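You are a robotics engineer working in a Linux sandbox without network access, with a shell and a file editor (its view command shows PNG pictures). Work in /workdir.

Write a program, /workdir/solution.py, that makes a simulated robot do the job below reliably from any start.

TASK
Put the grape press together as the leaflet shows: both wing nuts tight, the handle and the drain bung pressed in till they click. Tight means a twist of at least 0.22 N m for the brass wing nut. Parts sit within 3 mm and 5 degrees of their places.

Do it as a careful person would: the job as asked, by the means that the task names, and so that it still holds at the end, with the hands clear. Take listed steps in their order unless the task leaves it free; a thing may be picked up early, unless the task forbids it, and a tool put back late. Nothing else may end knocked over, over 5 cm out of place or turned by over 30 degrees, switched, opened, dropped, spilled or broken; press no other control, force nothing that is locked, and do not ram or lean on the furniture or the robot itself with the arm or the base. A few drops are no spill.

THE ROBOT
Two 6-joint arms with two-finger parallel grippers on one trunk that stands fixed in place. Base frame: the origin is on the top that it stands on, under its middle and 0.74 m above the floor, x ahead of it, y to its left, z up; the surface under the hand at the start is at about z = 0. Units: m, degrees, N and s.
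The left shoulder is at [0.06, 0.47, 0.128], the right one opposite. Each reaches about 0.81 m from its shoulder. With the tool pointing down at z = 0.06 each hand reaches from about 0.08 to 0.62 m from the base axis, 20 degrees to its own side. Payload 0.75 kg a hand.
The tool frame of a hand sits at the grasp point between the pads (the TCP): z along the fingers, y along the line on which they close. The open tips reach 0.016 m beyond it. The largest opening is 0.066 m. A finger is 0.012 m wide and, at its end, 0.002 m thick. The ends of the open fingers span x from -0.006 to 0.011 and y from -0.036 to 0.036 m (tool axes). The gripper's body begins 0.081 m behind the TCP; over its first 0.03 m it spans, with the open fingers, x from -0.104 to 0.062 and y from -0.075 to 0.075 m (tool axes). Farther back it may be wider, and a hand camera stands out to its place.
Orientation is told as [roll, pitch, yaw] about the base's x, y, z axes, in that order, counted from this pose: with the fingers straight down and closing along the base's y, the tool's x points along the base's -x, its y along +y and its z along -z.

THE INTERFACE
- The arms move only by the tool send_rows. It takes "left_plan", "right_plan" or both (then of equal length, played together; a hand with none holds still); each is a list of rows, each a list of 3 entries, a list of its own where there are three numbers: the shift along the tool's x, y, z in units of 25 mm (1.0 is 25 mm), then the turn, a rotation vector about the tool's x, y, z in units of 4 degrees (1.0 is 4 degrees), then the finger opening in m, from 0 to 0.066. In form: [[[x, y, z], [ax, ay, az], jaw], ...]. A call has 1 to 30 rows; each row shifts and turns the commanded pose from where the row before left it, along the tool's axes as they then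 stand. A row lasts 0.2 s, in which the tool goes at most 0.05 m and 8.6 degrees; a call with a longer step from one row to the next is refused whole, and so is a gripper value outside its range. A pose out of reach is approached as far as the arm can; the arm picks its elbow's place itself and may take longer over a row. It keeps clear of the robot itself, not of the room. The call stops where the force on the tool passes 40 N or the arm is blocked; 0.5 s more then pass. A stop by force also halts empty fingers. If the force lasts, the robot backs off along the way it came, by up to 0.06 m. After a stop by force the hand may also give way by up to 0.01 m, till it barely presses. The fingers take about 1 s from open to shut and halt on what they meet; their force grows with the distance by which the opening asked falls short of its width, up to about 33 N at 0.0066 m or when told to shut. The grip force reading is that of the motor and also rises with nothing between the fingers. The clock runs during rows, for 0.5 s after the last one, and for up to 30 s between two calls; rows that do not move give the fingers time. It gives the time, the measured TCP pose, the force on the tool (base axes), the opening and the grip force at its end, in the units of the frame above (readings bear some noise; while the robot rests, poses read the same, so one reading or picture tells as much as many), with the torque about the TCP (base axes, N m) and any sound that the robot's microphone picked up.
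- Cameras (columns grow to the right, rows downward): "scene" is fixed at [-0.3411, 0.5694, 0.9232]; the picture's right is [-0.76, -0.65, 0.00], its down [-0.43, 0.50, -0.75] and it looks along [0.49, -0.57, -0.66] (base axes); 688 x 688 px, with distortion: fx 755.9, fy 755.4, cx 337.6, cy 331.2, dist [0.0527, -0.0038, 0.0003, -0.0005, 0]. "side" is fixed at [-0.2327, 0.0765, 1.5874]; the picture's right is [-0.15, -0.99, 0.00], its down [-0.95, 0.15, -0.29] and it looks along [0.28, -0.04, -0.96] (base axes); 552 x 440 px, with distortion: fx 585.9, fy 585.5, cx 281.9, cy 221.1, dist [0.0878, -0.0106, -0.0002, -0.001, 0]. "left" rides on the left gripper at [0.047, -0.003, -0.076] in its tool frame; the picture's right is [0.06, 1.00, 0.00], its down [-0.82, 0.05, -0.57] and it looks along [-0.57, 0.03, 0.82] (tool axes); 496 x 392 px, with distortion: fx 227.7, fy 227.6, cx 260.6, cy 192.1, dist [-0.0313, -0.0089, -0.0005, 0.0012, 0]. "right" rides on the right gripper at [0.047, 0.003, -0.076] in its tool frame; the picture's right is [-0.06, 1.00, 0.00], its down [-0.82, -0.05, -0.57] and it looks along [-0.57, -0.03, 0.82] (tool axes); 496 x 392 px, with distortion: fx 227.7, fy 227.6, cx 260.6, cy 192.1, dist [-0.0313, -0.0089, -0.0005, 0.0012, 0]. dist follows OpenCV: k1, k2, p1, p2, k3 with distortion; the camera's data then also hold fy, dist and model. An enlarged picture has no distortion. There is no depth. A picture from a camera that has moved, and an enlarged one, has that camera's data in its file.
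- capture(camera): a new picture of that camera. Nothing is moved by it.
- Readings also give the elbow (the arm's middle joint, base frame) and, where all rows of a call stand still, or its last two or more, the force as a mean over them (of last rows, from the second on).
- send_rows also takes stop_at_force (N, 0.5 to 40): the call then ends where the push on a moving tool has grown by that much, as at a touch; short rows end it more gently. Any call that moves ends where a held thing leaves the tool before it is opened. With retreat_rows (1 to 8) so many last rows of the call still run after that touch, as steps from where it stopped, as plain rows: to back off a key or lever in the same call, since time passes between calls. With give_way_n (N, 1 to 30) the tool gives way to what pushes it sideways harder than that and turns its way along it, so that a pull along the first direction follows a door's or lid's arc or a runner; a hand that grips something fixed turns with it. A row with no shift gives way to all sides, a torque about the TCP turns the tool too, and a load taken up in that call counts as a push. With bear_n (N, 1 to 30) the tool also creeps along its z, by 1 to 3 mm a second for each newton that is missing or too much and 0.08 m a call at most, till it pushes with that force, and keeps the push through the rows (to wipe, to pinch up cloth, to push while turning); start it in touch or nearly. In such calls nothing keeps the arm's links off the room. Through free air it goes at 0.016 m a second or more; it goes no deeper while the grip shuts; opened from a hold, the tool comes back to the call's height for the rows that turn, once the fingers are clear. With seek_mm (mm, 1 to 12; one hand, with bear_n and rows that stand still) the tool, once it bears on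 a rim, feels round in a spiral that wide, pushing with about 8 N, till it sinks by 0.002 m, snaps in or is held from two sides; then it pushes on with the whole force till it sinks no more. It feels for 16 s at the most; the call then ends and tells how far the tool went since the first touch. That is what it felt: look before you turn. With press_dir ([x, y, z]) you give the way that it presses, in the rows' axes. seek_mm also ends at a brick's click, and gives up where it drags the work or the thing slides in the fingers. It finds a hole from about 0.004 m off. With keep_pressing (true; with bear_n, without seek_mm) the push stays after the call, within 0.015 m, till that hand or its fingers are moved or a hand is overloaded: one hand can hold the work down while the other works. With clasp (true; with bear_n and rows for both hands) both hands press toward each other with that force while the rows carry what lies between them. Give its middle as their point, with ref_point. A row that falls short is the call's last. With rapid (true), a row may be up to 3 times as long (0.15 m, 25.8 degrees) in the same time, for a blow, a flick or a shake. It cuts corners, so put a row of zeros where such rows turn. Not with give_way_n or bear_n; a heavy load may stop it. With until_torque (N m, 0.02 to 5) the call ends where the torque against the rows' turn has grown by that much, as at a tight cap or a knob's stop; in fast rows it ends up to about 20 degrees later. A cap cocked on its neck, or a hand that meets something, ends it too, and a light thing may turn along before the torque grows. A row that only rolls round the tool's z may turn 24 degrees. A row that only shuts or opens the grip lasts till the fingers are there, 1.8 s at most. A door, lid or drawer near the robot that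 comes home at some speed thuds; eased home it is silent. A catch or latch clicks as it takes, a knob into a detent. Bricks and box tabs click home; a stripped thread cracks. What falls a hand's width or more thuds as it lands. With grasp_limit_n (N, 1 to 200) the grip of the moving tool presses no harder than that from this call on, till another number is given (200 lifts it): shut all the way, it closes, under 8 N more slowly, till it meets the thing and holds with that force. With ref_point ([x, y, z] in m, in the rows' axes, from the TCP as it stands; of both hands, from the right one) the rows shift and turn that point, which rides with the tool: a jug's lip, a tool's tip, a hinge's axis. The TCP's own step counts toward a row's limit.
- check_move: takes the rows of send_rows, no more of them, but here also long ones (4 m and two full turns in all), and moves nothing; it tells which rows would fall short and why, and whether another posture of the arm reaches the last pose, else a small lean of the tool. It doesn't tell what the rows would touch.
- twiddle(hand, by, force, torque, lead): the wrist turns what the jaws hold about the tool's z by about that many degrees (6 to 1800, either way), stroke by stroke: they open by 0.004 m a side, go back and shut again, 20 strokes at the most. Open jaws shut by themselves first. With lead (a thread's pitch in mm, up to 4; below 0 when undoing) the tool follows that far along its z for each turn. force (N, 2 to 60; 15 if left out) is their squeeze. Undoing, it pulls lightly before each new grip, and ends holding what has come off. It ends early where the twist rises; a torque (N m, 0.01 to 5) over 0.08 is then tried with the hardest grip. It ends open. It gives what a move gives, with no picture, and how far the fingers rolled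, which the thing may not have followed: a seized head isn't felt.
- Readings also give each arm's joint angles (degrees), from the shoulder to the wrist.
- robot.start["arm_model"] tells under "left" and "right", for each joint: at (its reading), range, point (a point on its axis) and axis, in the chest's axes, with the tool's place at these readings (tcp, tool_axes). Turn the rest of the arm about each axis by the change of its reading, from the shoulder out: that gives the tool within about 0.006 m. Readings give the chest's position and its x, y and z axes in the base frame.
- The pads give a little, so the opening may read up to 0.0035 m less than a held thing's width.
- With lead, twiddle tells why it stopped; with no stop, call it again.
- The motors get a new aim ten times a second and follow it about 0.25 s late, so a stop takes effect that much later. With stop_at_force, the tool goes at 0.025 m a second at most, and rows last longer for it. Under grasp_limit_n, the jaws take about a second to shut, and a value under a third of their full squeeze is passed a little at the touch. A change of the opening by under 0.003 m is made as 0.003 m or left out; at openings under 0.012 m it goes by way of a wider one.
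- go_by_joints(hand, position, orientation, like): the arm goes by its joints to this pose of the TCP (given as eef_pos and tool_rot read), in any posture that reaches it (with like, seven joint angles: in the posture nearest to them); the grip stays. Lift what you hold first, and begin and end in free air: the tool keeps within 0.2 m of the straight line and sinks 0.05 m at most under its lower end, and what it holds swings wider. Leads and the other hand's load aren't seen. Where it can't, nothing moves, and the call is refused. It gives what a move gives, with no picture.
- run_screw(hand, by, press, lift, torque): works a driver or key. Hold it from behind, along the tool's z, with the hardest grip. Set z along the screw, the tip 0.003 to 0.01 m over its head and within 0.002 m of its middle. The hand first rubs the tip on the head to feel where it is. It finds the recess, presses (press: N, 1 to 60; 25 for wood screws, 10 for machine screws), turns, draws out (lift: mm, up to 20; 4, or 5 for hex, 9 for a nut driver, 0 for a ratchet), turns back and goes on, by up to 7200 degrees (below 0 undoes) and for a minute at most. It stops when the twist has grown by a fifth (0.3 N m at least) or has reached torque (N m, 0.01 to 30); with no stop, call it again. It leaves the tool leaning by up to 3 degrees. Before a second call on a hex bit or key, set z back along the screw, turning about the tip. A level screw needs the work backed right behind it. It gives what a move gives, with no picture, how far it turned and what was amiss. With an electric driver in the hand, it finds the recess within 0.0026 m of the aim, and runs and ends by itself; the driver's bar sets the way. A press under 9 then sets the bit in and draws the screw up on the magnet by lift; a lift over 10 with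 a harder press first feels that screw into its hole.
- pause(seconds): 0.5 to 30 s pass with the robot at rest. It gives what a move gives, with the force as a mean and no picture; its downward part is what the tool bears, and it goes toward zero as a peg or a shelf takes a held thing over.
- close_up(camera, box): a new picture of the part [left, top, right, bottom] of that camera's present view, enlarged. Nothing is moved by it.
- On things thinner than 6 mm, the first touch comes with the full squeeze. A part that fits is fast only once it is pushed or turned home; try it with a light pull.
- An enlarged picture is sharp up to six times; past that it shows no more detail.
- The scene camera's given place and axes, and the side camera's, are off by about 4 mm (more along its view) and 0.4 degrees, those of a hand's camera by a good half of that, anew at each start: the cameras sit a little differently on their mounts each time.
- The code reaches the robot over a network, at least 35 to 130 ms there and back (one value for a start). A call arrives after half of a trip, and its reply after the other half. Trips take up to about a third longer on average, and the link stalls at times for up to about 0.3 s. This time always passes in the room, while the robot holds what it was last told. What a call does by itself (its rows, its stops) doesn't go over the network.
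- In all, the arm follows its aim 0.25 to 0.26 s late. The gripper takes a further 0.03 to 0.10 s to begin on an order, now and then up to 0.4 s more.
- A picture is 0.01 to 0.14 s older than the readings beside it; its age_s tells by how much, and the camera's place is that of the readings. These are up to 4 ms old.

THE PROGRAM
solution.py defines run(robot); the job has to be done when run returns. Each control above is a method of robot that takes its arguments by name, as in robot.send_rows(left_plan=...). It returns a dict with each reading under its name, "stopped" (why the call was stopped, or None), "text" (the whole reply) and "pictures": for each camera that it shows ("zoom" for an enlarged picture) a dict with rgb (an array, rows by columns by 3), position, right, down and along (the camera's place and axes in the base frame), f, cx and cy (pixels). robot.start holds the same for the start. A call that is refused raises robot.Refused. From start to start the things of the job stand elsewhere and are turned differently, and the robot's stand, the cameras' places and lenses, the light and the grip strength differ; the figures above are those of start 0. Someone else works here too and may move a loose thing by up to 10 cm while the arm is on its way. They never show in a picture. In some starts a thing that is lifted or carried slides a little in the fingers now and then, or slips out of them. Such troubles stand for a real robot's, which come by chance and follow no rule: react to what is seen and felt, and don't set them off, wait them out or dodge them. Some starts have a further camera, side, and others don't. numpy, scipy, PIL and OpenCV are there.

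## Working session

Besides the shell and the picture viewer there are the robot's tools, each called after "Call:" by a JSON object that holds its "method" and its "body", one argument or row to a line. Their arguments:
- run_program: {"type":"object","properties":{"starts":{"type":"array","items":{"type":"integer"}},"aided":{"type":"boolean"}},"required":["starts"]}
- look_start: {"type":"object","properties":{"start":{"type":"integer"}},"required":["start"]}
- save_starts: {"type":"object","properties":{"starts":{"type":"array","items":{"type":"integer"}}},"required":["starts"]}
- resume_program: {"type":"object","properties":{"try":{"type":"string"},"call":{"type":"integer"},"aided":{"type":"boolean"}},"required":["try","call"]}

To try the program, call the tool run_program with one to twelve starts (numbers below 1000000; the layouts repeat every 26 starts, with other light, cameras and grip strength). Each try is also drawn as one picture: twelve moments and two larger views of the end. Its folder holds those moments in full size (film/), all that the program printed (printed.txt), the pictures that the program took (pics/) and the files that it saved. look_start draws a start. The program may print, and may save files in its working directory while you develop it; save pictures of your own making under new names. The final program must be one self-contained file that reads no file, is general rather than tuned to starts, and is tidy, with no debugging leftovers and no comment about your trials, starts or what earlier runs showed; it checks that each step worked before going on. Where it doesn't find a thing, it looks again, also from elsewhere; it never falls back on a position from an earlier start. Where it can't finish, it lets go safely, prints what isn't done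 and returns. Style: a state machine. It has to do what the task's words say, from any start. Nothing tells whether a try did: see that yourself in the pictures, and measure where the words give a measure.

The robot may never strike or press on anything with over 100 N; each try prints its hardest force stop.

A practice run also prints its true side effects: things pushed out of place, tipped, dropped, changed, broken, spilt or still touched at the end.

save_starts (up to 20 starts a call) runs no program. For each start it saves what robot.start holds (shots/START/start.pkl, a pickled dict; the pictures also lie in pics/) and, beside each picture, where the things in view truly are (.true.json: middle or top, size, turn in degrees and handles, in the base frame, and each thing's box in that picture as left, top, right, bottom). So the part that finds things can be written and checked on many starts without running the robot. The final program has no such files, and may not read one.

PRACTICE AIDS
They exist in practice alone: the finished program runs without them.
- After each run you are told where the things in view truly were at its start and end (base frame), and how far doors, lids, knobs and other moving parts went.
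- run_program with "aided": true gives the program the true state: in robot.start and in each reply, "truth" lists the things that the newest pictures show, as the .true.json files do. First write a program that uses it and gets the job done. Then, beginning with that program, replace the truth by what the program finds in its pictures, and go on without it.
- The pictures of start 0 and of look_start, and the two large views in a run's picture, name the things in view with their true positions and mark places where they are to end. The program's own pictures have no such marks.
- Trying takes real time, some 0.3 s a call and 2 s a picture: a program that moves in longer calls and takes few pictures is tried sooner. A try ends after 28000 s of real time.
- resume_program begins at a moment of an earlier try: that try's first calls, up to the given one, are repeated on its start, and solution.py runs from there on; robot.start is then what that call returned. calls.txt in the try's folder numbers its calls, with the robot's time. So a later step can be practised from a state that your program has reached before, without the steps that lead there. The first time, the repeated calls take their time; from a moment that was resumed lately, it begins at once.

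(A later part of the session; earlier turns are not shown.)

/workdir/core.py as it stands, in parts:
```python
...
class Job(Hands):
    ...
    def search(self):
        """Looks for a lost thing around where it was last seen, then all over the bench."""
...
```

```bash
cd /workdir; cat src/d_vision.py; cat hooks.py; cat x_all.py x_15.py; cat sb lg; cat build.py; cat dev.py | head -80
```

```text
# ---------------------------------------------------------------- pictures

class Picture:
    """A picture with its lens and the pose of its camera."""

    def __init__(self, data, camera=None, white=None):
        self.rgb = np.ascontiguousarray(data["rgb"])
        self.size = np.array(self.rgb.shape[1::-1])
        self.f = np.array([data["f"], data.get("fy", data["f"])])
        self.centre = np.array([data["cx"], data["cy"]])
        self.dist = np.array(data["dist"], float) if "dist" in data else None
        if camera is None:
            axes = np.stack([data["right"], data["down"], data["along"]], 1)
            camera = pose(data["position"], Rotation.from_matrix(axes).as_matrix())
        self.camera = camera
        self.arm = self.reading = self.width = None
        self.log = np.log(cv2.GaussianBlur(self.rgb.astype(np.float32), (0, 0), 0.7) + 12.0)
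        self.white = self._table_colour() if white is None else white
        self.log -= self.white
        self._grain, self._likeness = {}, {}

    def _table_colour(self):
        """The bench top's colour, which stands for the light and the camera's cast."""
        log = self.log[::4, ::4].reshape(-1, 3)
        log = log[log[:, 1] > math.log(70)]
        chroma = log[:, :2] - log[:, 1:]
        cast, level = np.array([0.125, 0.175]), math.log(110)
        for radius in (0.09, 0.06, 0.04):
            near = np.abs(chroma - cast).max(1) < radius
            if near.sum() > 300:
                cast, level = np.median(chroma[near], 0), np.median(log[near, 1])
        return np.float32([level + cast[0], level, level - cast[1]])

    def grain(self, blur):
        """Per pixel the direction of the edges near it, as a doubled angle weighted by their strength."""
        if blur not in self._grain:
            grey = self.log.mean(2, keepdims=True)
            mixed = np.concatenate([grey, 2 * (self.log - grey)], 2)
            gx, gy = (cv2.Sobel(mixed, cv2.CV_32F, *d, scale=0.25) for d in ((1, 0), (0, 1)))
            xx, yy, xy = (gx * gx).sum(2), (gy * gy).sum(2), (gx * gy).sum(2)
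            field = np.stack([xx - yy, 2 * xy], 2) / (xx + yy + 0.12 ** 2)[..., None]
            self._grain[blur] = cv2.GaussianBlur(field, (0, 0), blur) * np.float32(max(1.0, 0.6 * blur))
        return self._grain[blur]

    def likeness(self, material):
        if material not in self._likeness:
            self._likeness[material] = np.float32(likeness(self.log, material))
        return self._likeness[material]

    def pixels(self, points):
        """Where points, given in the camera's axes, show."""
        xy = points[..., :2] / np.maximum(points[..., 2:], 1e-3)
        if self.dist is not None:
            k1, k2, p1, p2 = self.dist[:4]
            x, y = xy[..., 0], xy[..., 1]
            r2 = np.minimum(x * x + y * y, 2.5)
            s = 1 + k1 * r2 + k2 * r2 * r2
            xy = np.stack([x * s + 2 * p1 * x * y + p2 * (r2 + 2 * x * x),
                           y * s + p1 * (r2 + 2 * y * y) + 2 * p2 * x * y], -1)
        return xy * self.f + self.centre

    def project(self, points):
        return self.pixels(place(inverse(self.camera), points))

    def inside(self, uv, border=0.0):
        return np.all((uv >= border) & (uv <= self.size - 1 - border), axis=-1)


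def triangles_in_view(placed):
    """The faces of (mesh, pose in the camera) pairs that look at the camera."""
    found = [np.zeros((0, 3, 3))]
    for mesh, T in placed:
        tri = place(T, mesh.corners)[mesh.faces]
        facing = np.einsum("ij,ij->i", np.cross(tri[:, 1] - tri[:, 0], tri[:, 2] - tri[:, 0]), tri[:, 0]) < 0
        found.append(tri[facing & (tri[:, :, 2].max(1) > 0.005)])
    return np.concatenate(found)


def hidden(points, tri, gap=0.5 * MM):
    """Which points lie behind one of the triangles; all in the camera's axes."""
    out = np.zeros(len(points), bool)
    if not len(points) or not len(tri):
        return out
    uv = (points[:, :2] / points[:, 2:]).astype(np.float32)
    flat = (tri[:, :, :2] / np.maximum(tri[:, :, 2:], 1e-5)).astype(np.float32)
    lo, hi = flat.min(1), flat.max(1)
    near = np.all((lo <= uv.max(0)) & (hi >= uv.min(0)), axis=1)
    tri, lo, hi = tri[near], lo[near], hi[near]
    i, j = np.nonzero((uv[:, :1] >= lo[:, 0]) & (uv[:, :1] <= hi[:, 0]) & (uv[:, 1:] >= lo[:, 1]) & (uv[:, 1:] <= hi[:, 1]))
    sides = np.cross(tri, np.roll(tri, -1, axis=1))
    w = np.einsum("ijk,ik->ij", sides[j], points[i])
    volume = np.einsum("ij,ij->i", sides[:, 0], tri[:, 2])
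    within = np.all(w <= 0, axis=1)
    i, reach = i[within], volume[j[within]] / np.minimum(w[within].sum(1), -1e-30)
    out[i[(1 - reach) * np.linalg.norm(points[i], axis=1) > gap]] = True
    return out


class Outline:
    """Sample points on the edges of one mesh that a picture shows."""

    def __init__(self, picture, mesh, T, tri, spacing=4.0, limit=700):
        corners = place(T, mesh.corners)
        a, b = corners[mesh.edges[:, 0]], corners[mesh.edges[:, 1]]
        n = mesh.normals @ T[:3, :3].T
        facing = -np.einsum("ijk,ik->ij", n, a) / np.linalg.norm(a, axis=1, keepdims=True)
        front = facing > 0
        border = front[:, 0] != front[:, 1]
        crease = front.all(1) & (np.einsum("ij,ij->i", n[:, 0], n[:, 1]) < 0.8) & (facing.min(1) > 0.1)
        use = np.flatnonzero((border | crease | (mesh.rim & (facing[:, 0] > 0.15)))
                             & (np.minimum(a[:, 2], b[:, 2]) > 0.01))
        length = np.minimum(np.linalg.norm(picture.pixels(a[use]) - picture.pixels(b[use]), axis=1), 1500)
        ends = np.cumsum(length)
        total = ends[-1] if len(use) else 0.0
        spacing = max(spacing, total / (3 * limit))
        at = np.arange(spacing / 2, total, spacing)
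        k = np.searchsorted(ends, at)
        edge, share = use[k], 1 - (ends[k] - at) / length[k]
        points = a[edge] + share[:, None] * (b[edge] - a[edge])
        uv = picture.pixels(points)
        along = picture.pixels(points + 1e-3 * (b[edge] - a[edge])) - uv
        along /= np.maximum(np.linalg.norm(along, axis=1, keepdims=True), 1e-12)
        keep = np.flatnonzero(picture.inside(uv, 3))
        keep = keep[~hidden(points[keep], tri)]
        if len(keep) > limit:
            keep = keep[np.linspace(0, len(keep) - 1, limit).astype(int)]
        self.edge, self.share = edge[keep], share[keep]
        self.points = place(inverse(T), points[keep])
        self.rim, self.border = mesh.rim[self.edge], border[self.edge]
        self.material = mesh.edge_material[self.edge]
        own_side = np.where(front[self.edge, 0] & ~self.rim, 1.0, -1.0)
        self.normal = np.stack([-along[keep, 1], along[keep, 0]], 1) * own_side[:, None]

    def __len__(self):
        return len(self.points)


def soft(x):
    return 0.5 + 0.5 * np.tanh(x)


def likeness(log, material):
    """From 0 to 1, how well colours, taken relative to the bench top's, suit a material."""
    a, b, v = log[..., 0] - log[..., 1], log[..., 1] - log[..., 2], log[..., 1]
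    if material == RED:
        return soft((a - 0.22) / 0.1) * soft((0.5 * a - b - 0.02) / 0.08)
    if material == OAK:
        return soft((a + b - 0.17) / 0.07) * soft((b - 0.3 * a) / 0.06) * soft((a - 0.3 * b) / 0.05)
    if material == BRASS:
        return soft((b - 1.7 * a - 0.1) / 0.1) * soft((b - 0.22) / 0.1)
    if material == BLACK:
        return soft((-0.26 - v) / 0.18) * soft((0.005 - a - b) / 0.065)
    if material == TIN:
        return soft((-0.04 - a - b) / 0.04) * soft((v + 0.75) / 0.2)
    if material == PAPER:
        return soft((v - 0.22) / 0.1) * soft(-(a + b) / 0.05)
    return np.full(a.shape, 0.6, np.float32)


def suits(log, materials):
    """likeness for rows of colours, each row with a material of its own."""
    out = np.empty(log.shape[:-1], np.float32)
    for material in np.unique(materials):
        rows = materials == material
        out[rows] = likeness(log[rows], material)
    return out


def edge_profiles(picture, outline, uv, reach):
    """How much each place within reach along each sample's normal looks like its edge."""
    step = 0.5 if reach <= 8 else 1.0
    pad = int(2 / step)
    s = np.arange(-reach - 2, reach + 2.01, step, dtype=np.float32)
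    n = outline.normal.astype(np.float32)
    line = uv.astype(np.float32)[:, None] + s[None, :, None] * n[:, None]
    along = np.stack([n[:, 1], -n[:, 0]], 1)[:, None]
    colour = sum(cv2.remap(picture.log, line + k * along, None, cv2.INTER_LINEAR, borderMode=cv2.BORDER_REPLICATE)
                 for k in (-1.2, 0.0, 1.2)) / 3
    half = pad // 2
    change = colour[:, pad + half:-half] - colour[:, half:-pad - half]
    grey = change.mean(2)
    strength = np.sqrt(grey ** 2 + 4 * ((change - grey[..., None]) ** 2).sum(2))
    strength = np.where(outline.rim[:, None], np.maximum(-grey, 0), strength)
    return s[pad:-pad], strength, 0.1 + 0.9 * suits(colour[:, :-2 * pad], outline.material)


def edge_candidates(picture, outline, uv, reach, count=4):
    """The few best edge places of each sample, as offsets along its normal with weights."""
    s, strength, like = edge_profiles(picture, outline, uv, reach)
    lo, mid, hi = strength[:, :-2], strength[:, 1:-1], strength[:, 2:]
    weight = np.where((mid >= lo) & (mid > hi), mid ** 2 / (mid ** 2 + 0.1 ** 2) * like[:, 1:-1], 0)
    fine = s[1:-1] + (s[1] - s[0]) * 0.5 * (lo - hi) / np.minimum(lo - 2 * mid + hi, -1e-9)
    best = np.argsort(-weight, axis=1)[:, :count]
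    weight = np.take_along_axis(weight, best, 1)
    return np.where(weight > 0, np.take_along_axis(fine, best, 1), 0), weight


class View:
    """A picture, its camera's pose in some frame, and the things there that may be in the way."""

    def __init__(self, picture, camera, blockers=()):
        self.picture, self.to_camera = picture, inverse(camera)
        self.blockers = triangles_in_view([(mesh, self.to_camera @ T) for mesh, T in blockers])
        self._clear = None

    def sight(self, points):
        """For a grid of far points: their pixels, and weights that are zero where they do not show."""
        picture = self.picture
        if self._clear is None:
            uv = np.stack(np.meshgrid(*(np.arange(4, n, 8) for n in picture.size)), -1)
            rays = np.concatenate([(uv - picture.centre) / picture.f, np.ones(uv.shape[:2] + (1,))], 2) * 3
            clear = np.float32(~hidden(rays.reshape(-1, 3), self.blockers)).reshape(uv.shape[:2])
            self._clear = cv2.erode(clear, np.ones((3, 3)))
        local = place(self.to_camera, points).astype(np.float32)
        uv, depth = picture.pixels(local).astype(np.float32), local[..., 2]
        height = (inverse(self.to_camera)[2, 3] - points[..., 2]).astype(np.float32)
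        sharpness = np.minimum(picture.f[0] / np.maximum(depth, 0.05) / 600, 1.5) * height ** 2 / (local ** 2).sum(-1)
        return uv, cv2.remap(self._clear, uv / 8 - 0.5, None, cv2.INTER_NEAREST) * (depth > 0.05) * sharpness ** 2

    def outline(self, mesh, T, **options):
        T = self.to_camera @ T
        return Outline(self.picture, mesh, T, np.concatenate([self.blockers, triangles_in_view([(mesh, T)])]), **options)

    def pixels(self, T, points):
        return self.picture.pixels(place(self.to_camera @ T, points))

    def scale(self, point):
        """Pixels per metre at a point."""
        return self.picture.f[0] / max(0.03, place(self.to_camera, point)[2])


class Fit:
    """A fitted pose with its covariance, the share of the edge samples that were found, and their number."""

    def __init__(self, T, cov=None, share=0.0, count=0):
        self.T, self.cov, self.share, self.count = T, cov, share, count


def spread(shift, angle):
    """The covariance of a nudge from standard deviations in mm and degrees."""
    return np.diag(np.r_[np.broadcast_to(shift, 3) * MM, np.broadcast_to(angle, 3) * DEG] ** 2 + 1e-12)


def about(cov, lever):
    """The covariance of a body's nudge, told for the point that lies `lever` from the one it was told for."""
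    A = np.eye(6)
    A[:3, 3:] = np.cross(np.eye(3), lever).T
    return A @ cov @ A.T


def turned(cov, R):
    A = np.kron(np.eye(2), R)
    return A @ cov @ A.T


def fit_pose(mesh, prior, cov, views, start=None, widths=(3, 2, 1.2, 0.8, 0.6)):
    """Slides a mesh onto the edges in the views, from a start pose and with a prior."""
    stiffness = np.linalg.inv(cov)
    x = np.zeros(6) if start is None else offset(prior, start)
    result = Fit(nudged(prior, x), cov)
    fine = max(1.0, 0.35 * MM * max(view.scale(prior[:3, 3]) for view in views))
    for index, width in enumerate(np.maximum(widths, 0.6 * fine)):
        T = nudged(prior, x)
        if index % 2 == 0:
            outlines = [(view, view.outline(mesh, T, spacing=3.0)) for view in views]
        rows = []
        for view, outline in outlines:
            if len(outline):
                uv = view.pixels(T, outline.points)
                moved = [view.pixels(nudged(T, 1e-5 * e), outline.points) - uv for e in np.eye(6)]
                rows.append(((np.stack(moved, 1) * outline.normal[:, None]).sum(2) / 1e-5,
                             *edge_candidates(view.picture, outline, uv, max(3, int(2.5 * width)))))
        if not rows:
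            break
        J, places, weight = (np.concatenate(column) for column in zip(*rows))
        step, noise = np.zeros(6), 6 * width ** 2
        for _ in range(7):
            p = weight * np.exp(-0.5 * ((places - (J @ step)[:, None]) / width) ** 2)
            p /= p.sum(1, keepdims=True) + 0.1
            H = J.T @ (J * p.sum(1, keepdims=True)) / noise + stiffness
            step = np.linalg.solve(H, J.T @ (p * places).sum(1) / noise - stiffness @ x)
        x = offset(prior, nudged(T, step))
        found = (weight * np.exp(-0.5 * ((places - (J @ step)[:, None]) / fine) ** 2)).max(1)
        result = Fit(nudged(prior, x), np.linalg.inv(H), float(found.mean()), len(found))
    return result


def pose_scores(mesh, T, nudges, views, blur):
    """How well the mesh's edges meet the pictures' at each small nudge of the pose T."""
    total, count = np.zeros(len(nudges)), 0
    turns = Rotation.from_rotvec(nudges[:, 3:]).as_matrix()
    for view in views:
        outline = view.outline(mesh, T, spacing=3.0, limit=160)
        if not len(outline):
            continue
        picture, R = view.picture, view.to_camera[:3, :3]
        points = np.einsum("kij,nj->nki", R @ turns, outline.points @ T[:3, :3].T)
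        uv = picture.pixels(points + place(view.to_camera, T[:3, 3] + nudges[:, :3])).astype(np.float32)
        n = outline.normal.astype(np.float32)
        doubled = np.stack([n[:, 0] ** 2 - n[:, 1] ** 2, 2 * n[:, 0] * n[:, 1]], 1)
        edge = (cv2.remap(picture.grain(blur), uv, None, cv2.INTER_LINEAR) * doubled[:, None]).sum(2)
        colour = cv2.remap(picture.log, uv - (1.5 + blur) * n[:, None], None, cv2.INTER_NEAREST)
        total += (np.minimum(edge, 0.8) * (0.25 + 0.75 * suits(colour, outline.material))).sum(0)
        count += len(outline)
    return total / max(count, 20)


def find_pose(mesh, prior, cov, views, tries=3, samples=1500):
    """Searches the prior's spread for the mesh, and fits it from the most promising poses."""
    values, axes = np.linalg.eigh(cov)
    draws = np.random.default_rng(0).uniform(-2.5, 2.5, (samples, 6))
    draws[0] = 0
    nudges = draws * np.sqrt(np.maximum(values, 0)) @ axes.T
    reach = max(view.scale(prior[:3, 3]) for view in views) * math.sqrt(np.linalg.eigvalsh(cov[:3, :3])[-1])
    blur = 1.5 if reach < 8 else 3.0 if reach < 25 else 5.0
    scores = pose_scores(mesh, prior, nudges, views, blur) - 0.002 * (draws ** 2).sum(1)
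    corners = place(pose(R=prior[:3, :3]), mesh.corners[::max(1, len(mesh.corners) // 12)])
    apart = 1.5 * blur / max(view.scale(prior[:3, 3]) for view in views)
    fits = [fit_pose(mesh, prior, cov, views)] if tries > 1 else []
    for _ in range(tries):
        best = nudges[np.argmax(scores)]
        fits.append(fit_pose(mesh, prior, cov, views, nudged(prior, best), (1.3 * blur, blur, 1.5, 1.0, 0.8, 0.6)))
        d = nudges - best
        scores[np.linalg.norm(d[:, None, :3] + np.cross(d[:, None, 3:], corners), axis=2).max(1) < apart] = -1
    stiffness = np.linalg.inv(cov)
    return max(fits, key=lambda f: f.share * min(1.0, f.count / 30)
               - 0.002 * offset(prior, f.T) @ stiffness @ offset(prior, f.T))


# ---- dev hooks
import pickle,time,sys,types,io,os,traceback,glob
np.set_printoptions(precision=2,suppress=True,linewidth=220)
class DEV: f=None; calls=0; t=0; n=0; pics=True; first=0
def f6(v): return '[%s|%s]'%(' '.join('%.1f'%x for x in v[:3]*1e3),' '.join('%.1f'%x for x in v[3:]/DEG))
def LOG(*a):
    if DEV.f: print('%d %.0f'%(DEV.calls,DEV.t),*[('%.2f'%x if isinstance(x,float) else x) for x in a],file=DEV.f,flush=True)
def raw(p): return dict(rgb=p.rgb,f=p.f[0],fy=p.f[1],cx=p.centre[0],cy=p.centre[1],camera=p.camera,hand=p.arm.hand if p.arm else None,reading=p.reading,width=p.width,white=p.white,**({} if p.dist is None else dict(dist=p.dist)))
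def SHOW(tag,view,*placed):
    if not (DEV.f and DEV.pics): return
    pic=view.picture; im=(255*(pic.rgb/255.)**.7).astype(np.uint8).copy()
    for (m,T),col in zip(placed,[(0,255,255),(0,255,0),(255,0,255)]*9):
        o=view.outline(m,T,spacing=4.)
        for u in np.round(view.pixels(T,o.points)).astype(int): cv2.circle(im,(int(u[0]),int(u[1])),0,col,-1)
    os.makedirs('v',exist_ok=True); name='v/%04d_%s'%(DEV.calls,tag.replace(' ','_'))
    cv2.imwrite(name+'.jpg',im[...,::-1],[cv2.IMWRITE_JPEG_QUALITY,92])
    np.savez(name+'.npz',cam=inverse(view.to_camera),Ts=[T for m,T in placed],f=pic.f,c=pic.centre,dist=[] if pic.dist is None else pic.dist,white=pic.white,width=pic.width or 0,
             tool=pic.arm.forward(pic.reading+pic.arm.offsets) if pic.arm else np.eye(4),jpg=cv2.imencode('.jpg',pic.rgb,[cv2.IMWRITE_JPEG_QUALITY,97,cv2.IMWRITE_JPEG_SAMPLING_FACTOR,cv2.IMWRITE_JPEG_SAMPLING_FACTOR_444])[1])
class Proxy:
    def __init__(self,r): self.r=r; self.start=r.start; self.Refused=r.Refused
    def __getattr__(self,n):
        f=getattr(self.r,n)
        def g(**k):
            DEV.calls+=1; out=f(**k); DEV.t=out.get('t',DEV.t)
            txt=out.get('text','')
            snd=[l for l in txt.split('\n') if 'sound' in l.lower() or 'microphone' in l.lower() or 'heard' in l.lower()]
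            if out.get('stopped') or snd or n in('twiddle',): LOG('!!',n,str(out.get('stopped'))[:130],snd,[out[h+'_joint angles'][3] for h in HANDS], txt[:400].replace('\n',' / ') if n=='twiddle' else '')
            return out
        return g
def _kinds(): return {n:v for n,v in globals().items() if isinstance(v,Kind)}
def SAVE(obj,tag):
    if not DEV.f: return
    K={id(v):('k',n) for n,v in _kinds().items()}
    for n,v in _kinds().items():
        K[id(v.mesh)]=('m',n)
        for i,g in enumerate(v.grips): K[id(g)]=('g',n,i)
    for i,v in enumerate(SEATS): K[id(v)]=('s',i)
    class P(pickle.Pickler):
        def persistent_id(s,o):
            if isinstance(o,Proxy): return ('r',0)
            if isinstance(o,type) and globals().get(o.__name__) is o and o.__module__==Kind.__module__: return ('c',o.__name__)
            return K.get(id(o))
    os.makedirs('s',exist_ok=True)
    f=os.path.abspath('s/%04d_%s.pkl'%(DEV.calls,tag.replace(' ','_')))
    P(open(f,'wb')).dump(obj); r=max((a.reply for a in obj.arms),key=lambda r:r['t'])
    open('states.txt','a').write('%s %.2f %.4f\n'%(os.path.basename(f),r['t'],r['left_eef_pos'][0]+r['right_eef_pos'][1]))
def RESTORE(path,robot):
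    class U(pickle.Unpickler):
        def persistent_load(s,p): return robot if p[0]=='r' else SEATS[p[1]] if p[0]=='s' else globals()[p[1]].grips[p[2]] if p[0]=='g' else globals()[p[1]].mesh if p[0]=='m' else globals()[p[1]]
    DEV.calls=int(os.path.basename(path)[:4])
    return U(open(path,'rb')).load()
def begin(robot):
    DEV.f=open('log.txt','w'); cv2.setNumThreads(1); return Proxy(robot)
def RESUME(robot):
    """the saved state whose time is nearest to robot.start's"""
    t=robot.start['t']; best=None
    for d0,l in [(os.path.dirname(p),l) for p in sorted(glob.glob('/workdir/runs/*/states.txt')) for l in open(p)]:
        f,tt,w=l.split(); f=d0+'/s/'+f
        d=abs(float(tt)-t)+100*abs(float(w)-robot.start['left_eef_pos'][0]-robot.start['right_eef_pos'][1])
        if os.path.exists(f) and (best is None or d<=best[0]): best=(d,f)
    LOG('resume',best); c=RESTORE(best[1],robot)
    for a in c.arms: a.robot=robot
    return c
def SNAP(c,tag):
    if not DEV.f: return
    os.makedirs('v',exist_ok=True); a=c.arm
    ims=[a.photo().rgb]+[c.fixed_photo(n).rgb for n in c.fixed_cameras[:1]]
    for k,im in enumerate(ims): cv2.imwrite('v/%04d_snap_%s%d.jpg'%(DEV.calls,tag,k),(255*(im/255.)**.7).astype(np.uint8)[...,::-1])
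    LOG('snap',tag,a.hand,a.tool[:3,3],'w',a.width*1e3)
def KEEP(c,thing,near):
    if not DEV.f: return
    r=[(a.reply,a.lens) for a in c.arms]; pics=c.pictures; c.pictures=[]; c.kept=[raw(p) for p in pics]
    for a in c.arms: a.reply={k:v for k,v in a.reply.items() if k!='pictures'}
    SAVE(c,'search'); c.pictures=pics; c.kept=None
def drive(robot,seats=None,limit=4000):
    robot=begin(robot); c=Job(robot); t0=time.process_time()
    if seats: SEATS[:]=seats
    try:
        while c.state!='done' and DEV.t<limit:
            if c.state=='stop' and c.open_seats() and c.calibration:
                LOG('SKIP',c.seat.name); print('SKIP',c.seat.name); SAVE(c,'skip')
                if c.held: break
                c.lost=[]; c.finished.append(c.open_seats()[0]); c.setbacks=0; c.state='choose'
            c.step()
    except Exception: LOG(traceback.format_exc()); print('CRASH',traceback.format_exc()[-150:])
    LOG('END',len(c.finished),'cpu',time.process_time()-t0); print('END',len(c.finished),'t %.0f'%DEV.t)

def run(robot): drive(robot)

def run(robot): drive(robot,[BEAM_SEAT,HANDLE_SEAT],620)
#!/bin/bash
# sb RUN n_before [max] [width]: context of setbacks
grep -v '^  ' /workdir/runs/$1/log.txt | sed -e 's/ sd \[[^]]*\]//' -e 's/np.float64//g' | grep -B${2:-4} -m${3:-3} SETBACK | cut -c1-${4:-170}
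#!/bin/bash
grep -v '^  ' /workdir/runs/$1/log.txt | sed -e 's/ sd \[[^]]*\]//' | cut -c1-${2:-110}
import glob,sys,re
def text(): return ''.join(open(f).read() for f in sorted(glob.glob('/workdir/src/*.py')))
if __name__=='__main__':
    t=text(); hooks=open('/workdir/hooks.py').read()
    open('/workdir/core.py','w').write(t+hooks)
    if len(sys.argv)>1:
        if sys.argv[1]=='final': out=''.join(l for l in t.splitlines(True) if not l.rstrip().endswith('#D'))
        else: out=t+hooks+open(sys.argv[1]).read()
        open('/workdir/solution.py','w').write(out)
from core import *
from tools_m import montage, load
import pickle
np.set_printoptions(precision=2,suppress=True,linewidth=200)
def overlay(pic,placed,scale=1,blockers=(),gamma=0.75,spacing=3.,crop=None):
    """placed: (mesh, T in camera)"""
    im=(255*(pic.rgb/255.)**gamma).astype(np.uint8)
    if scale!=1: im=cv2.resize(im,None,fx=scale,fy=scale,interpolation=cv2.INTER_CUBIC)
    tri=triangles_in_view(list(placed)+list(blockers)); al=[]
    for m,T in placed:
        o=Outline(pic,m,T,tri,spacing=spacing/scale,limit=4000)
        uv=(pic.pixels(place(T,o.points))+.5)*scale-.5; al.append(uv)
        for u in np.round(uv).astype(int): cv2.circle(im,(int(u[0]),int(u[1])),0,(0,255,255),-1)
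    if crop is not None:
        al=np.vstack(al)
        if len(al):
            lo=np.maximum(al.min(0)-crop,0).astype(int); hi=(al.max(0)+crop).astype(int); im=im[lo[1]:hi[1],lo[0]:hi[0]]
    return im
def fitsize(im,s): 
    k=s/max(im.shape[:2]); return cv2.resize(im,None,fx=k,fy=k,interpolation=cv2.INTER_AREA if k<1 else cv2.INTER_CUBIC)
def fit_dims(maker,d,free,views,sig=(12,8,5,3,2,1.5,1,1),verbose=True,dsig=5.):
    """views: list of [picture, T_world_obj(list), prior sigma(6)]; pose nudge per view"""
    d=dict(d); d0=dict(d); X=[np.zeros(6) for v in views]; nf=len(free)
    for sg in sig:
        m=maker(d); dm=[(maker({**d,k:d[k]+0.05}).corners-m.corners)/0.05 for k in free]
        rows=[]
        for i,(pic,T,pr) in enumerate(views):
            Ci=inverse(pic.camera); Tc=Ci@nudged(T,X[i]); o=Outline(pic,m,Tc,triangles_in_view([(m,Tc)]),limit=1500)
            if len(o)==0: continue
            uv=pic.pixels(place(Tc,o.points)); c,w=edge_candidates(pic,o,uv,int(max(3,2.5*sg)))
            J=np.zeros((len(o),nf+6*len(views)))
            for k in range(nf):
                e=m.edges[o.edge]; dp=dm[k][e[:,0]]*(1-o.share[:,None])+dm[k][e[:,1]]*o.share[:,None]
                J[:,k]=((pic.pixels(place(Tc,o.points+dp*0.01))-uv)*o.normal).sum(1)/0.01
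            for k in range(6):
                v=X[i].copy(); v[k]+=1e-5
                J[:,nf+6*i+k]=((pic.pixels(place(Ci@nudged(T,v),o.points))-uv)*o.normal).sum(1)/1e-5
            rows.append((J,c,w))
        J,c,w=(np.concatenate(a) for a in zip(*rows))
        P=np.r_[np.full(nf,1/dsig**2),np.concatenate([1/np.array(v[2])**2 for v in views])]; x0=np.r_[[d[k]-d0[k] for k in free],np.concatenate(X)]
        dx=np.zeros(len(P))
        for it in range(8):
            r=c-(J@dx)[:,None]; p=w*np.exp(-.5*(r/sg)**2); p/=p.sum(1,keepdims=True)+0.15; W=p.sum(1); t=(p*c).sum(1)
            H=J.T@(J*W[:,None])/(4*sg**2)+np.diag(P); dx=np.linalg.solve(H,J.T@t/(4*sg**2)-P*x0)
        for k,n in enumerate(free): d[n]+=dx[k]
        for i in range(len(views)): X[i]+=dx[nf+6*i:nf+6*i+6]
    sd=np.sqrt(np.diag(np.linalg.inv(H)))
    if verbose: print(', '.join(f'{n}={d[n]:.1f}({sd[k]:.1f})' for k,n in enumerate(free)),' inl %.2f'%W.mean())
    return d,[nudged(v[1],x) for v,x in zip(views,X)]
class Fake:
    def __init__(self,start): self.start=start
def survey_cell(s):
    import glob
    d=pickle.load(open(glob.glob(f'/workdir/runs/012_start{s}/survey.pkl')[0],'rb'))
    c=Cell(Fake(d['start']))
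    for a,m,v in zip(c.arms,d['mounts'],d['x'][:24].reshape(2,12)): a.nominal_mount=m; a.offsets=v[:6]; a.mount_error=v[6:]
    c.calibration=Calibration(c.arms,d['base'])
    c.pictures=[unraw(r,c) for r in d['pics']]
    return c
def unraw(r,c):
    p=Picture(r,r['camera'])
    if r['hand']: p.arm=c.arms[HANDS.index(r['hand'])]; p.reading=r['reading']; p.width=r['width']
    return p
def bright(rgb,g=.7): return (255*(rgb/255.)**g).astype(np.uint8)
def found_cell(s):
    import os
    f=f'/workdir/tmp/things_{s}.pkl'
    if not os.path.exists(f):
        c=survey_cell(s); c.find_things()
        pickle.dump((c.robot.start,[(a.nominal_mount,a.offsets,a.mount_error) for a in c.arms],[([n for n,v in globals().items() if v is t.kind and n.isupper()][0],t.T) for t in c.things]),open(f,'wb'))
    st,A,th=pickle.load(open(f,'rb')); c=Job(Fake(st))
    for a,v in zip(c.arms,A): a.nominal_mount,a.offsets,a.mount_error=v
    c.things=[Thing(globals()[n],T) for n,T in th]; c.base=c.things[0]; c.calibration=Calibration(c.arms,c.base.T)
    return c
LAY=[2,3,5,6,7,9,12,14,16,19,22,23]
def shot(f):
    z=np.load(f); d=dict(rgb=cv2.imdecode(z['jpg'],1),f=z['f'][0],fy=z['f'][1],cx=z['c'][0],cy=z['c'][1])
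    if len(z['dist']): d['dist']=z['dist']
    p=Picture(d,z['cam'],z['white']); p.width=float(z['width']); p.tool=z['tool']; return p,z['Ts']
def shots(pat):
```

```bash
cd /workdir; cat src/b_mesh.py; ls runs | tail -20; ls runs/036_start26 runs/036_start26/s | head -60; df -h /workdir | tail -1
```

```text
# ---------------------------------------------------------------- meshes and solids

RED, OAK, BLACK, TIN, BRASS, PAPER, STEEL = range(7)


class Mesh:
    """Triangles with their materials, and the edges that may show in a picture.

    An edge holds its two corners and the normals of the faces beside it.  The
    rim of a hole is an edge on a face, with the dark side to its left.
    """

    def __init__(self, corners, faces, material, edges=None, normals=None, rim=None, edge_material=None):
        self.corners = np.asarray(corners, float)
        self.faces = np.asarray(faces, int).reshape(-1, 3)
        self.material = np.broadcast_to(material, len(self.faces))
        if edges is None:
            edges, normals = self._find_edges()
            rim = np.zeros(len(edges), bool)
            edge_material = np.full(len(edges), material)
        self.edges, self.normals, self.rim, self.edge_material = edges, normals, rim, edge_material

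    def _find_edges(self):
        a, b, c = (self.corners[self.faces[:, k]] for k in range(3))
        n = np.cross(b - a, c - a)
        n /= np.maximum(np.linalg.norm(n, axis=1, keepdims=True), 1e-18)
        left = {(f[k], f[(k + 1) % 3]): i for i, f in enumerate(self.faces.tolist()) for k in range(3)}
        found = [(u, v, i, left[v, u]) for (u, v), i in left.items()
                 if u < v and (v, u) in left and n[i] @ n[left[v, u]] < 0.99999]
        found = np.array(found)
        return found[:, :2], n[found[:, 2:]]

    def moved(self, p=(0, 0, 0), R=np.eye(3)):
        return Mesh(self.corners @ R.T + p, self.faces, self.material, self.edges,
                    self.normals @ R.T, self.rim, self.edge_material)


def joined(*meshes):
    first = np.cumsum([0] + [len(m.corners) for m in meshes])
    return Mesh(np.vstack([m.corners for m in meshes]),
                np.vstack([m.faces + k for m, k in zip(meshes, first)]),
                np.concatenate([m.material for m in meshes]),
                np.vstack([m.edges + k for m, k in zip(meshes, first)]),
                np.vstack([m.normals for m in meshes]),
                np.concatenate([m.rim for m in meshes]),
                np.concatenate([m.edge_material for m in meshes]))


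def hull(points, material):
    points = np.asarray(points, float)
    h = ConvexHull(points)
    faces = h.simplices.copy()
    a, b, c = (points[faces[:, k]] for k in range(3))
    inward = np.einsum("ij,ij->i", np.cross(b - a, c - a), h.equations[:, :3]) < 0
    faces[inward] = faces[inward][:, ::-1]
    return Mesh(points, faces, material)


def loft(rings, material, closed=False):
    """A skin over equally long rings of points, each running anticlockwise."""
    n, count = len(rings[0]), len(rings)
    faces = []
    for r in range(count if closed else count - 1):
        lo, hi = r * n, (r + 1) % count * n
        for k in range(n):
            j = (k + 1) % n
            faces += [(lo + k, lo + j, hi + j), (lo + k, hi + j, hi + k)]
    if not closed:
        top = (count - 1) * n
        for k in range(1, n - 1):
            faces += [(0, k + 1, k), (top, top + k, top + k + 1)]
    return Mesh(np.vstack(rings), faces, material)


def circle(r, z, n=24, phase=0.0):
    a = phase + np.arange(n) * 2 * math.pi / n
    return np.stack([r * np.cos(a), r * np.sin(a), np.full(n, z)], 1)


def oblong(x, y, z, bevel=0.0):
    """An x by y rectangle at height z, its corners cut by the bevel."""
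    x, y = x / 2, y / 2
    if not bevel:
        return np.array([(x, -y, z), (x, y, z), (-x, y, z), (-x, -y, z)])
    u, v = x - bevel, y - bevel
    return np.array([(x, -v, z), (x, v, z), (u, y, z), (-u, y, z), (-x, v, z), (-x, -v, z), (-u, -y, z), (u, -y, z)])


def lathe(profile, material, n=24, closed=False, phase=0.0):
    return loft([circle(r, z, n, phase) for r, z in profile], material, closed)


def block(x, y, z0, z1, material, bevel=0.0):
    if not bevel:
        return loft([oblong(x, y, z0), oblong(x, y, z1)], material)
    b, small = bevel, (x - 2 * bevel, y - 2 * bevel)
    return loft([oblong(*small, z0, b / 20), oblong(x, y, z0 + b, b), oblong(x, y, z1 - b, b),
                 oblong(*small, z1, b / 20)], material)


def hole(ring, material):
    """The rim of a hole in a face that looks along +z."""
    n = len(ring)
    edges = np.stack([np.arange(n), (np.arange(n) + 1) % n], 1)
    return Mesh(ring, [], material, edges, np.tile(UP, (n, 2, 1)), np.ones(n, bool), np.full(n, material))


def in_mm(*meshes):
    m = joined(*meshes)
    m.corners = m.corners * MM
    return m



class Solid:
    """A box, or a tube about its z axis, in some frame."""

    def __init__(self, T, half, bore=None):
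        self.T, self.half, self.bore = T, np.asarray(half, float), bore
        reach = np.abs(T[:3, :3]) @ self.half
        self.low, self.high = T[:3, 3] - reach, T[:3, 3] + reach

    def moved(self, T):
        return Solid(T @ self.T, self.half, self.bore)

    def distance(self, points):
        local = (points - self.T[:3, 3]) @ self.T[:3, :3]
        if self.bore is None:
            d = np.abs(local) - self.half
        else:
            r = np.hypot(local[:, 0], local[:, 1])
            d = np.stack([np.maximum(r - self.half[0], self.bore - r if self.bore else -1.0),
                          np.abs(local[:, 2]) - self.half[2]], 1)
        return np.linalg.norm(np.maximum(d, 0), axis=1) + np.minimum(d.max(1), 0)


def box(x, y, z0, z1, at=(0, 0)):
    """A box from sizes in mm."""
    return Solid(pose(np.r_[at, (z0 + z1) / 2] * MM), np.array([x, y, z1 - z0]) * MM / 2)


def tube(radius, z0, z1, bore=0.0, at=(0, 0)):
    """A cylinder or tube from sizes in mm."""
    return Solid(pose(np.r_[at, (z0 + z1) / 2] * MM), np.array([radius, radius, (z1 - z0) / 2]) * MM, bore * MM)
031_start2
031_start9
032_start9
033_start14
033_start2
033_start9
034_start1
034_start10
034_start20
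034_start8
035_start10
035_start8
036_start26
036_start27
036_start29
036_start32
036_start34
036_start35
036_start39
036_start43
runs/036_start26:
calls.txt
film
film.png
log.txt
pics
printed.txt
s
solution.py
states.txt
v

runs/036_start26/s:
0138_skip.pkl
/dev/vda        252G  4.7G   77G   6% /
```

```bash
cd /workdir; for r in 27 29 43 32 34 39; do echo == $r; grep -E " at \[" runs/036_start$r/log.txt | awk '{print}' | python3 -c "
import sys,re
for l in sys.stdin:
    m=re.search(r'at \[([^|]*)\|([^\]]*)\] q \[([^\]]*)\]',l)
    d=[float(x) for x in m.group(1).split()]
    if max(abs(x) for x in d)>2.5: print(l.split()[0],m.group(1),'|',m.group(2),'q',' '.join('%.0f'%float(x) for x in m.group(3).split()))
"; done
```

```text
== 27
669 -7.3 -0.4 0.3 | -0.5 -0.3 0.7 q -6 -3 140 27 30 21
679 -5.8 -0.2 -0.5 | 0.1 0.6 -0.2 q -7 -2 140 29 33 -160
697 -1.1 0.3 -2.8 | -0.5 -0.1 0.1 q 21 3 133 -32 39 91
754 7.2 4.4 4.0 | 0.5 -0.6 1.2 q 22 7 129 -43 30 -97
765 5.0 2.3 2.6 | 0.2 -0.9 0.9 q 30 10 138 -88 36 -47
== 29
592 5.3 -1.0 1.2 | 0.4 -0.4 1.5 q 75 -0 134 -0 46 1
713 -3.2 1.3 0.1 | -0.1 0.4 -0.3 q -18 39 74 -1 88 86
732 -12.7 -0.3 -4.1 | 0.0 0.5 0.3 q 79 39 77 -27 43 55
743 -1.1 -1.4 -4.4 | -0.6 0.4 -0.1 q 74 44 64 -10 54 28
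781 8.4 1.5 -1.4 | -0.3 -0.7 0.1 q 17 21 118 -19 82 -16
792 0.2 0.4 -3.0 | -0.4 0.9 -0.3 q 15 15 124 -16 75 -19
== 43
== 32
444 3.2 2.0 -1.8 | 0.4 -0.1 0.3 q -83 -15 137 9 66 -133
640 11.5 5.2 -0.1 | 1.3 0.1 1.5 q -4 -4 139 2 45 -24
651 4.0 2.0 -2.2 | 0.3 0.4 0.8 q -3 -2 138 -1 49 -20
== 34
111 -0.5 0.5 -3.5 | -0.3 0.0 -0.0 q 83 41 52 -19 73 52
518 0.3 -0.6 19.5 | 0.0 0.7 -0.2 q -48 -21 150 -3 54 -38
529 -17.9 18.0 65.9 | 7.5 7.4 -1.2 q -49 -25 144 -3 75 -39
570 3.7 1.3 5.6 | 0.5 0.3 0.4 q -48 -18 151 -2 50 -39
580 -1.4 2.7 20.0 | 2.3 2.2 0.3 q -48 -19 149 -3 57 -40
591 -13.8 12.4 51.8 | 9.7 9.1 -1.8 q -55 -25 146 2 69 -46
780 -5.8 19.4 -2.3 | 3.0 -4.5 -2.0 q 43 49 60 26 46 -56
791 3.1 12.1 0.2 | 2.7 -4.3 -2.1 q 42 48 60 24 46 -57
823 15.1 9.7 17.5 | 4.0 -4.3 -2.8 q 40 46 62 23 42 -44
834 8.8 8.5 0.0 | 2.4 -3.0 -0.3 q 42 50 53 8 55 -27
845 10.1 11.1 20.0 | 3.4 -3.6 -0.4 q 42 47 56 7 52 -20
856 5.2 4.2 3.6 | 1.3 -1.7 0.0 q 42 48 57 6 54 -18
923 -6.4 -9.1 11.6 | 0.1 0.5 -0.1 q -62 1 148 42 65 30
934 -19.8 -5.6 16.4 | 3.0 1.9 1.2 q -58 -6 148 35 64 41
947 -42.4 4.0 19.3 | 14.4 1.3 3.2 q -61 -5 149 31 70 41
958 -42.7 7.1 23.6 | 0.2 10.0 5.1 q -62 -5 148 30 70 40
969 -44.5 5.7 22.6 | 8.9 5.2 4.6 q -62 -5 148 30 71 40
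980 -44.3 4.3 21.8 | 14.9 1.4 3.9 q -62 -5 148 30 71 40
991 -43.8 6.1 25.7 | 0.7 10.0 5.1 q -62 -5 148 30 71 40
1011 -29.2 10.9 35.1 | 24.0 20.5 -34.2 q -65 -8 151 39 71 78
1033 -29.9 6.6 30.3 | 31.1 12.4 -35.9 q -68 -6 152 41 71 73
== 39
81 44.9 44.0 22.1 | 24.5 -18.8 -4.7 q -31 32 73 -10 65 84
165 27.5 29.7 3.6 | -0.8 -0.1 4.8 q -25 30 90 -50 50 89
298 2.3 2.7 -7.7 | 1.2 0.4 0.8 q -67 3 109 14 62 -63
321 -4.8 21.2 14.6 | 2.4 -1.5 1.6 q 68 -16 126 -17 62 74
332 -1.0 2.7 -1.6 | -0.1 -0.0 -0.2 q 55 -12 125 -15 59 61
355 -6.3 -0.3 -4.3 | -0.1 0.7 0.4 q 31 -16 130 8 81 -152
384 3.9 5.7 0.0 | 0.1 -1.0 -0.0 q 78 32 67 -0 57 -2
395 1.4 4.6 7.4 | 1.0 -0.4 -0.0 q 78 36 61 1 50 -2
439 1.4 1.2 -4.1 | 0.8 0.2 0.6 q -75 8 104 23 61 -75
462 -4.9 4.3 0.6 | 0.9 0.8 0.0 q 53 -8 120 7 73 50
474 -2.6 0.8 -0.7 | -0.3 0.3 -0.3 q 42 -15 127 5 75 39
505 -2.6 -0.4 -0.0 | -0.3 0.5 -0.0 q 34 -21 132 -5 64 34
589 -0.6 3.1 1.0 | 0.1 0.2 0.3 q 43 -16 127 -6 63 43
621 5.6 2.3 3.6 | 0.4 -0.9 0.7 q -47 19 112 40 37 -80
```

```bash
cd /workdir; head -c 1500 runs/036_start27/calls.txt; echo; tail -5 runs/036_start27/calls.txt | cut -c1-600; ./lg 036_start27 150 | tail -75 | head -50
```

```text
1 1.4 s send_rows
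2 2.2 s go_by_joints
3 5.7 s pause
4 5.8 s capture
5 7.2 s send_rows
6 8.0 s go_by_joints
7 11.6 s pause
8 11.6 s capture
9 15.2 s send_rows
10 19.1 s send_rows
11 19.1 s capture
12 21.4 s send_rows
13 21.5 s capture
14 24.1 s send_rows
15 24.2 s capture
16 26.4 s send_rows
17 26.5 s capture
18 29.4 s send_rows
19 29.5 s capture
20 32.1 s send_rows
21 32.2 s capture
22 35.4 s send_rows
23 38.0 s send_rows
24 38.1 s capture
25 40.3 s send_rows
26 40.4 s capture
27 43.1 s send_rows
28 43.1 s capture
29 45.4 s send_rows
30 45.5 s capture
31 48.3 s send_rows
32 48.4 s capture
33 51.0 s send_rows
34 51.1 s capture
35 54.3 s send_rows
36 54.4 s capture
37 54.5 s capture
38 80.1 s send_rows
39 80.2 s capture
40 86.3 s send_rows
41 86.4 s capture
42 89.6 s send_rows
43 89.7 s capture
44 92.9 s send_rows
45 93.0 s capture
46 95.2 s send_rows
47 95.3 s capture
48 99.8 s send_rows
49 99.8 s capture
50 102.1 s send_rows
51 102.2 s capture
52 105.6 s send_rows
53 109.0 s send_rows
54 109.1 s capture
55 112.8 s send_rows
56 112.9 s capture
57 115.5 s send_rows
58 115.7 s capture
59 119.6 s send_rows
60 119.7 s capture
61 123.1 s send_rows
62 123.2 s capture
63 125.5 s send_rows
64 125.5 s capture
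65 127.8 s send_rows
66 127.9 s capture
67 132.3 s send_rows
68 147.0 s send_rows
69 147.1 s close_up
70 149.4 s send_rows
71 150.4 s send_rows
72 152.3 s send_rows
73 157.2 s send_rows
74 157.2 s close_up
75 159.5 s send_rows
76 159.6 s capture
77 161.2 s send_rows
78 162.6 s se
811 1459.6 s capture
812 1459.7 s capture
813 1461.5 s send_rows
814 1461.6 s capture
815 1461.7 s capture
695 1282 refit handle [5.8 7.0 0.4|-0.4 -1.0 -1.4] 0.54 402
697 1286 at [-1.1 0.3 -2.8|-0.5 -0.1 0.1] q [ 20.85   2.8  133.43 -31.77  39.49  91.16]
701 1292 shut [0.7 -0.2 0.3|-0.1 -0.4 -0.2] 23.50 32.90
704 1299 hold handle [0.4 0.2 -1.0|0.4 0.2 -0.3] 0.53 428 w 23.50
706 1301 base [-1.0 -0.6 0.4|0.1 -0.1 0.1] 0.61 107
709 1306 over [6.7 -4.9 26.9|-1.1 -1.7 1.5]
710 1309 gate [5.4 -3.5 6.0|-1.1 -1.3 1.1]
711 1309 hold handle [0.3 -0.1 -0.3|0.4 0.4 0.1] 0.52 427 w 23.50
712 1315 sway [6.5 -3.2 -1.4|0.7 -1.4 0.4]
713 1315 hold handle [0.1 -0.0 -0.2|0.1 0.8 0.1] 0.54 428 w 23.50
714 1322 sway [9.3 -5.1 -1.5|0.2 -1.5 0.6]
715 1322 hold handle [0.1 0.1 -0.3|-0.1 0.8 0.0] 0.54 426 w 23.50
716 1329 sway [9.0 -3.8 -1.2|0.6 -1.6 0.5]
717 1329 hold handle [0.1 0.0 -0.3|-0.1 1.3 0.0] 0.54 422 w 23.50
720 1333 hold handle [-0.3 -0.0 0.2|0.1 -0.3 -0.3] 0.53 425 w 23.50
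722 1335 base [-0.8 -0.5 -0.0|0.1 -0.1 0.1] 0.56 84
725 1340 over [1.6 -2.4 21.7|-0.7 -0.4 0.4]
726 1342 gate [1.3 -0.9 0.9|-0.4 -0.5 0.0]
727 1342 hold handle [0.3 0.0 -0.3|-0.1 0.3 0.2] 0.56 425 w 23.50
728 1349 sway [4.4 -1.9 -1.0|0.3 -0.9 -0.3]
729 1349 hold handle [-0.0 0.0 -0.2|0.0 0.4 -0.0] 0.54 422 w 23.50
730 1356 sway [-0.8 -2.0 -8.3|1.3 -0.2 -0.7]
731 1356 hold handle [0.2 0.0 -0.4|-0.1 1.2 -0.0] 0.55 419 w 23.50
732 1358 down [-0.5 -1.8 1.7|-0.4 -0.3 -0.1]
736 1362 refit handle [1.1 1.1 -2.3|0.4 0.4 0.0] 0.58 462
736 1362 seated [-0.5 -1.4 -0.7|-0.0 0.1 -0.1] high -0.65 False
736 1362 press left 11 0.83 [-57.77  18.52  66.73 -13.41  73.55  32.96]
738 1364 refit handle [-0.4 -1.5 -1.2|-1.2 0.3 0.2] 0.56 450
744 1373 6 [ 0.9  -0.21  5.42] [-3.4  6.3  9.6]
745 1375 !! send_rows None ['heard: snap'] [66.4, 86.1] 
745 1375 9 [0.72 0.07 4.38] [-2.5  0.3 13.5]
748 1378 refit handle [-0.4 1.4 0.0|0.9 -0.3 -0.1] 0.57 448
749 1378 refit handle [0.1 0.1 0.1|0.0 -0.1 0.0] 0.59 449
749 1378 seated [-1.3 -1.5 -1.8|-0.3 -0.1 0.0] high -1.52 True
749 1378 share [('r', 0, np.float64(0.6))]
749 1378 == bung right grip 5 0.58 [ 0.45 -0.41  0.01] [ 0.2  -0.    0.01]
752 1389 refit bung [-0.6 -2.8 0.6|0.1 -0.2 -1.7] 0.75 275
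754 1393 at [7.2 4.4 4.0|0.5 -0.6 1.2] q [ 21.8    7.35 129.33 -43.41  29.83 -97.11]
757 1398 SETBACK take bung the hand does not get to the bung ['grasp']
761 1401 snap recover right [ 0.41 -0.39  0.06] w 41.60
761 1401 share [('r', 0, np.float64(1.2))]
761 1401 == bung right grip 3 1.18 [ 0.45 -0.42  0.01] [ 0.2  -0.    0.01]
763 1404 refit bung [0.9 1.9 -0.1|-0.1 -0.1 -0.4] 0.79 306
765 1408 at [5.0 2.3 2.6|0.2 -0.9 0.9] q [ 30.19  10.4  137.54 -87.68  36.45 -46.61]
768 1413 SETBACK take bung the hand does not get to the bung ['grasp']
772 1416 snap recover right [ 0.4  -0.38  0.05] w 41.60
772 1416 share [('r', 0, np.float64(1.8))]
772 1416 == bung right grip 4 1.77 [ 0.45 -0.41  0.01] [ 0.2  -0.    0.01]
774 1418 refit bung [0.1 -0.3 0.4|0.0 -0.0 0.1] 0.78 300
776 1422 at [1.9 2.2 0.1|-0.3 0.1 0.3] q [ 25.92   8.23 133.16 -63.    31.17 -74.23]
```

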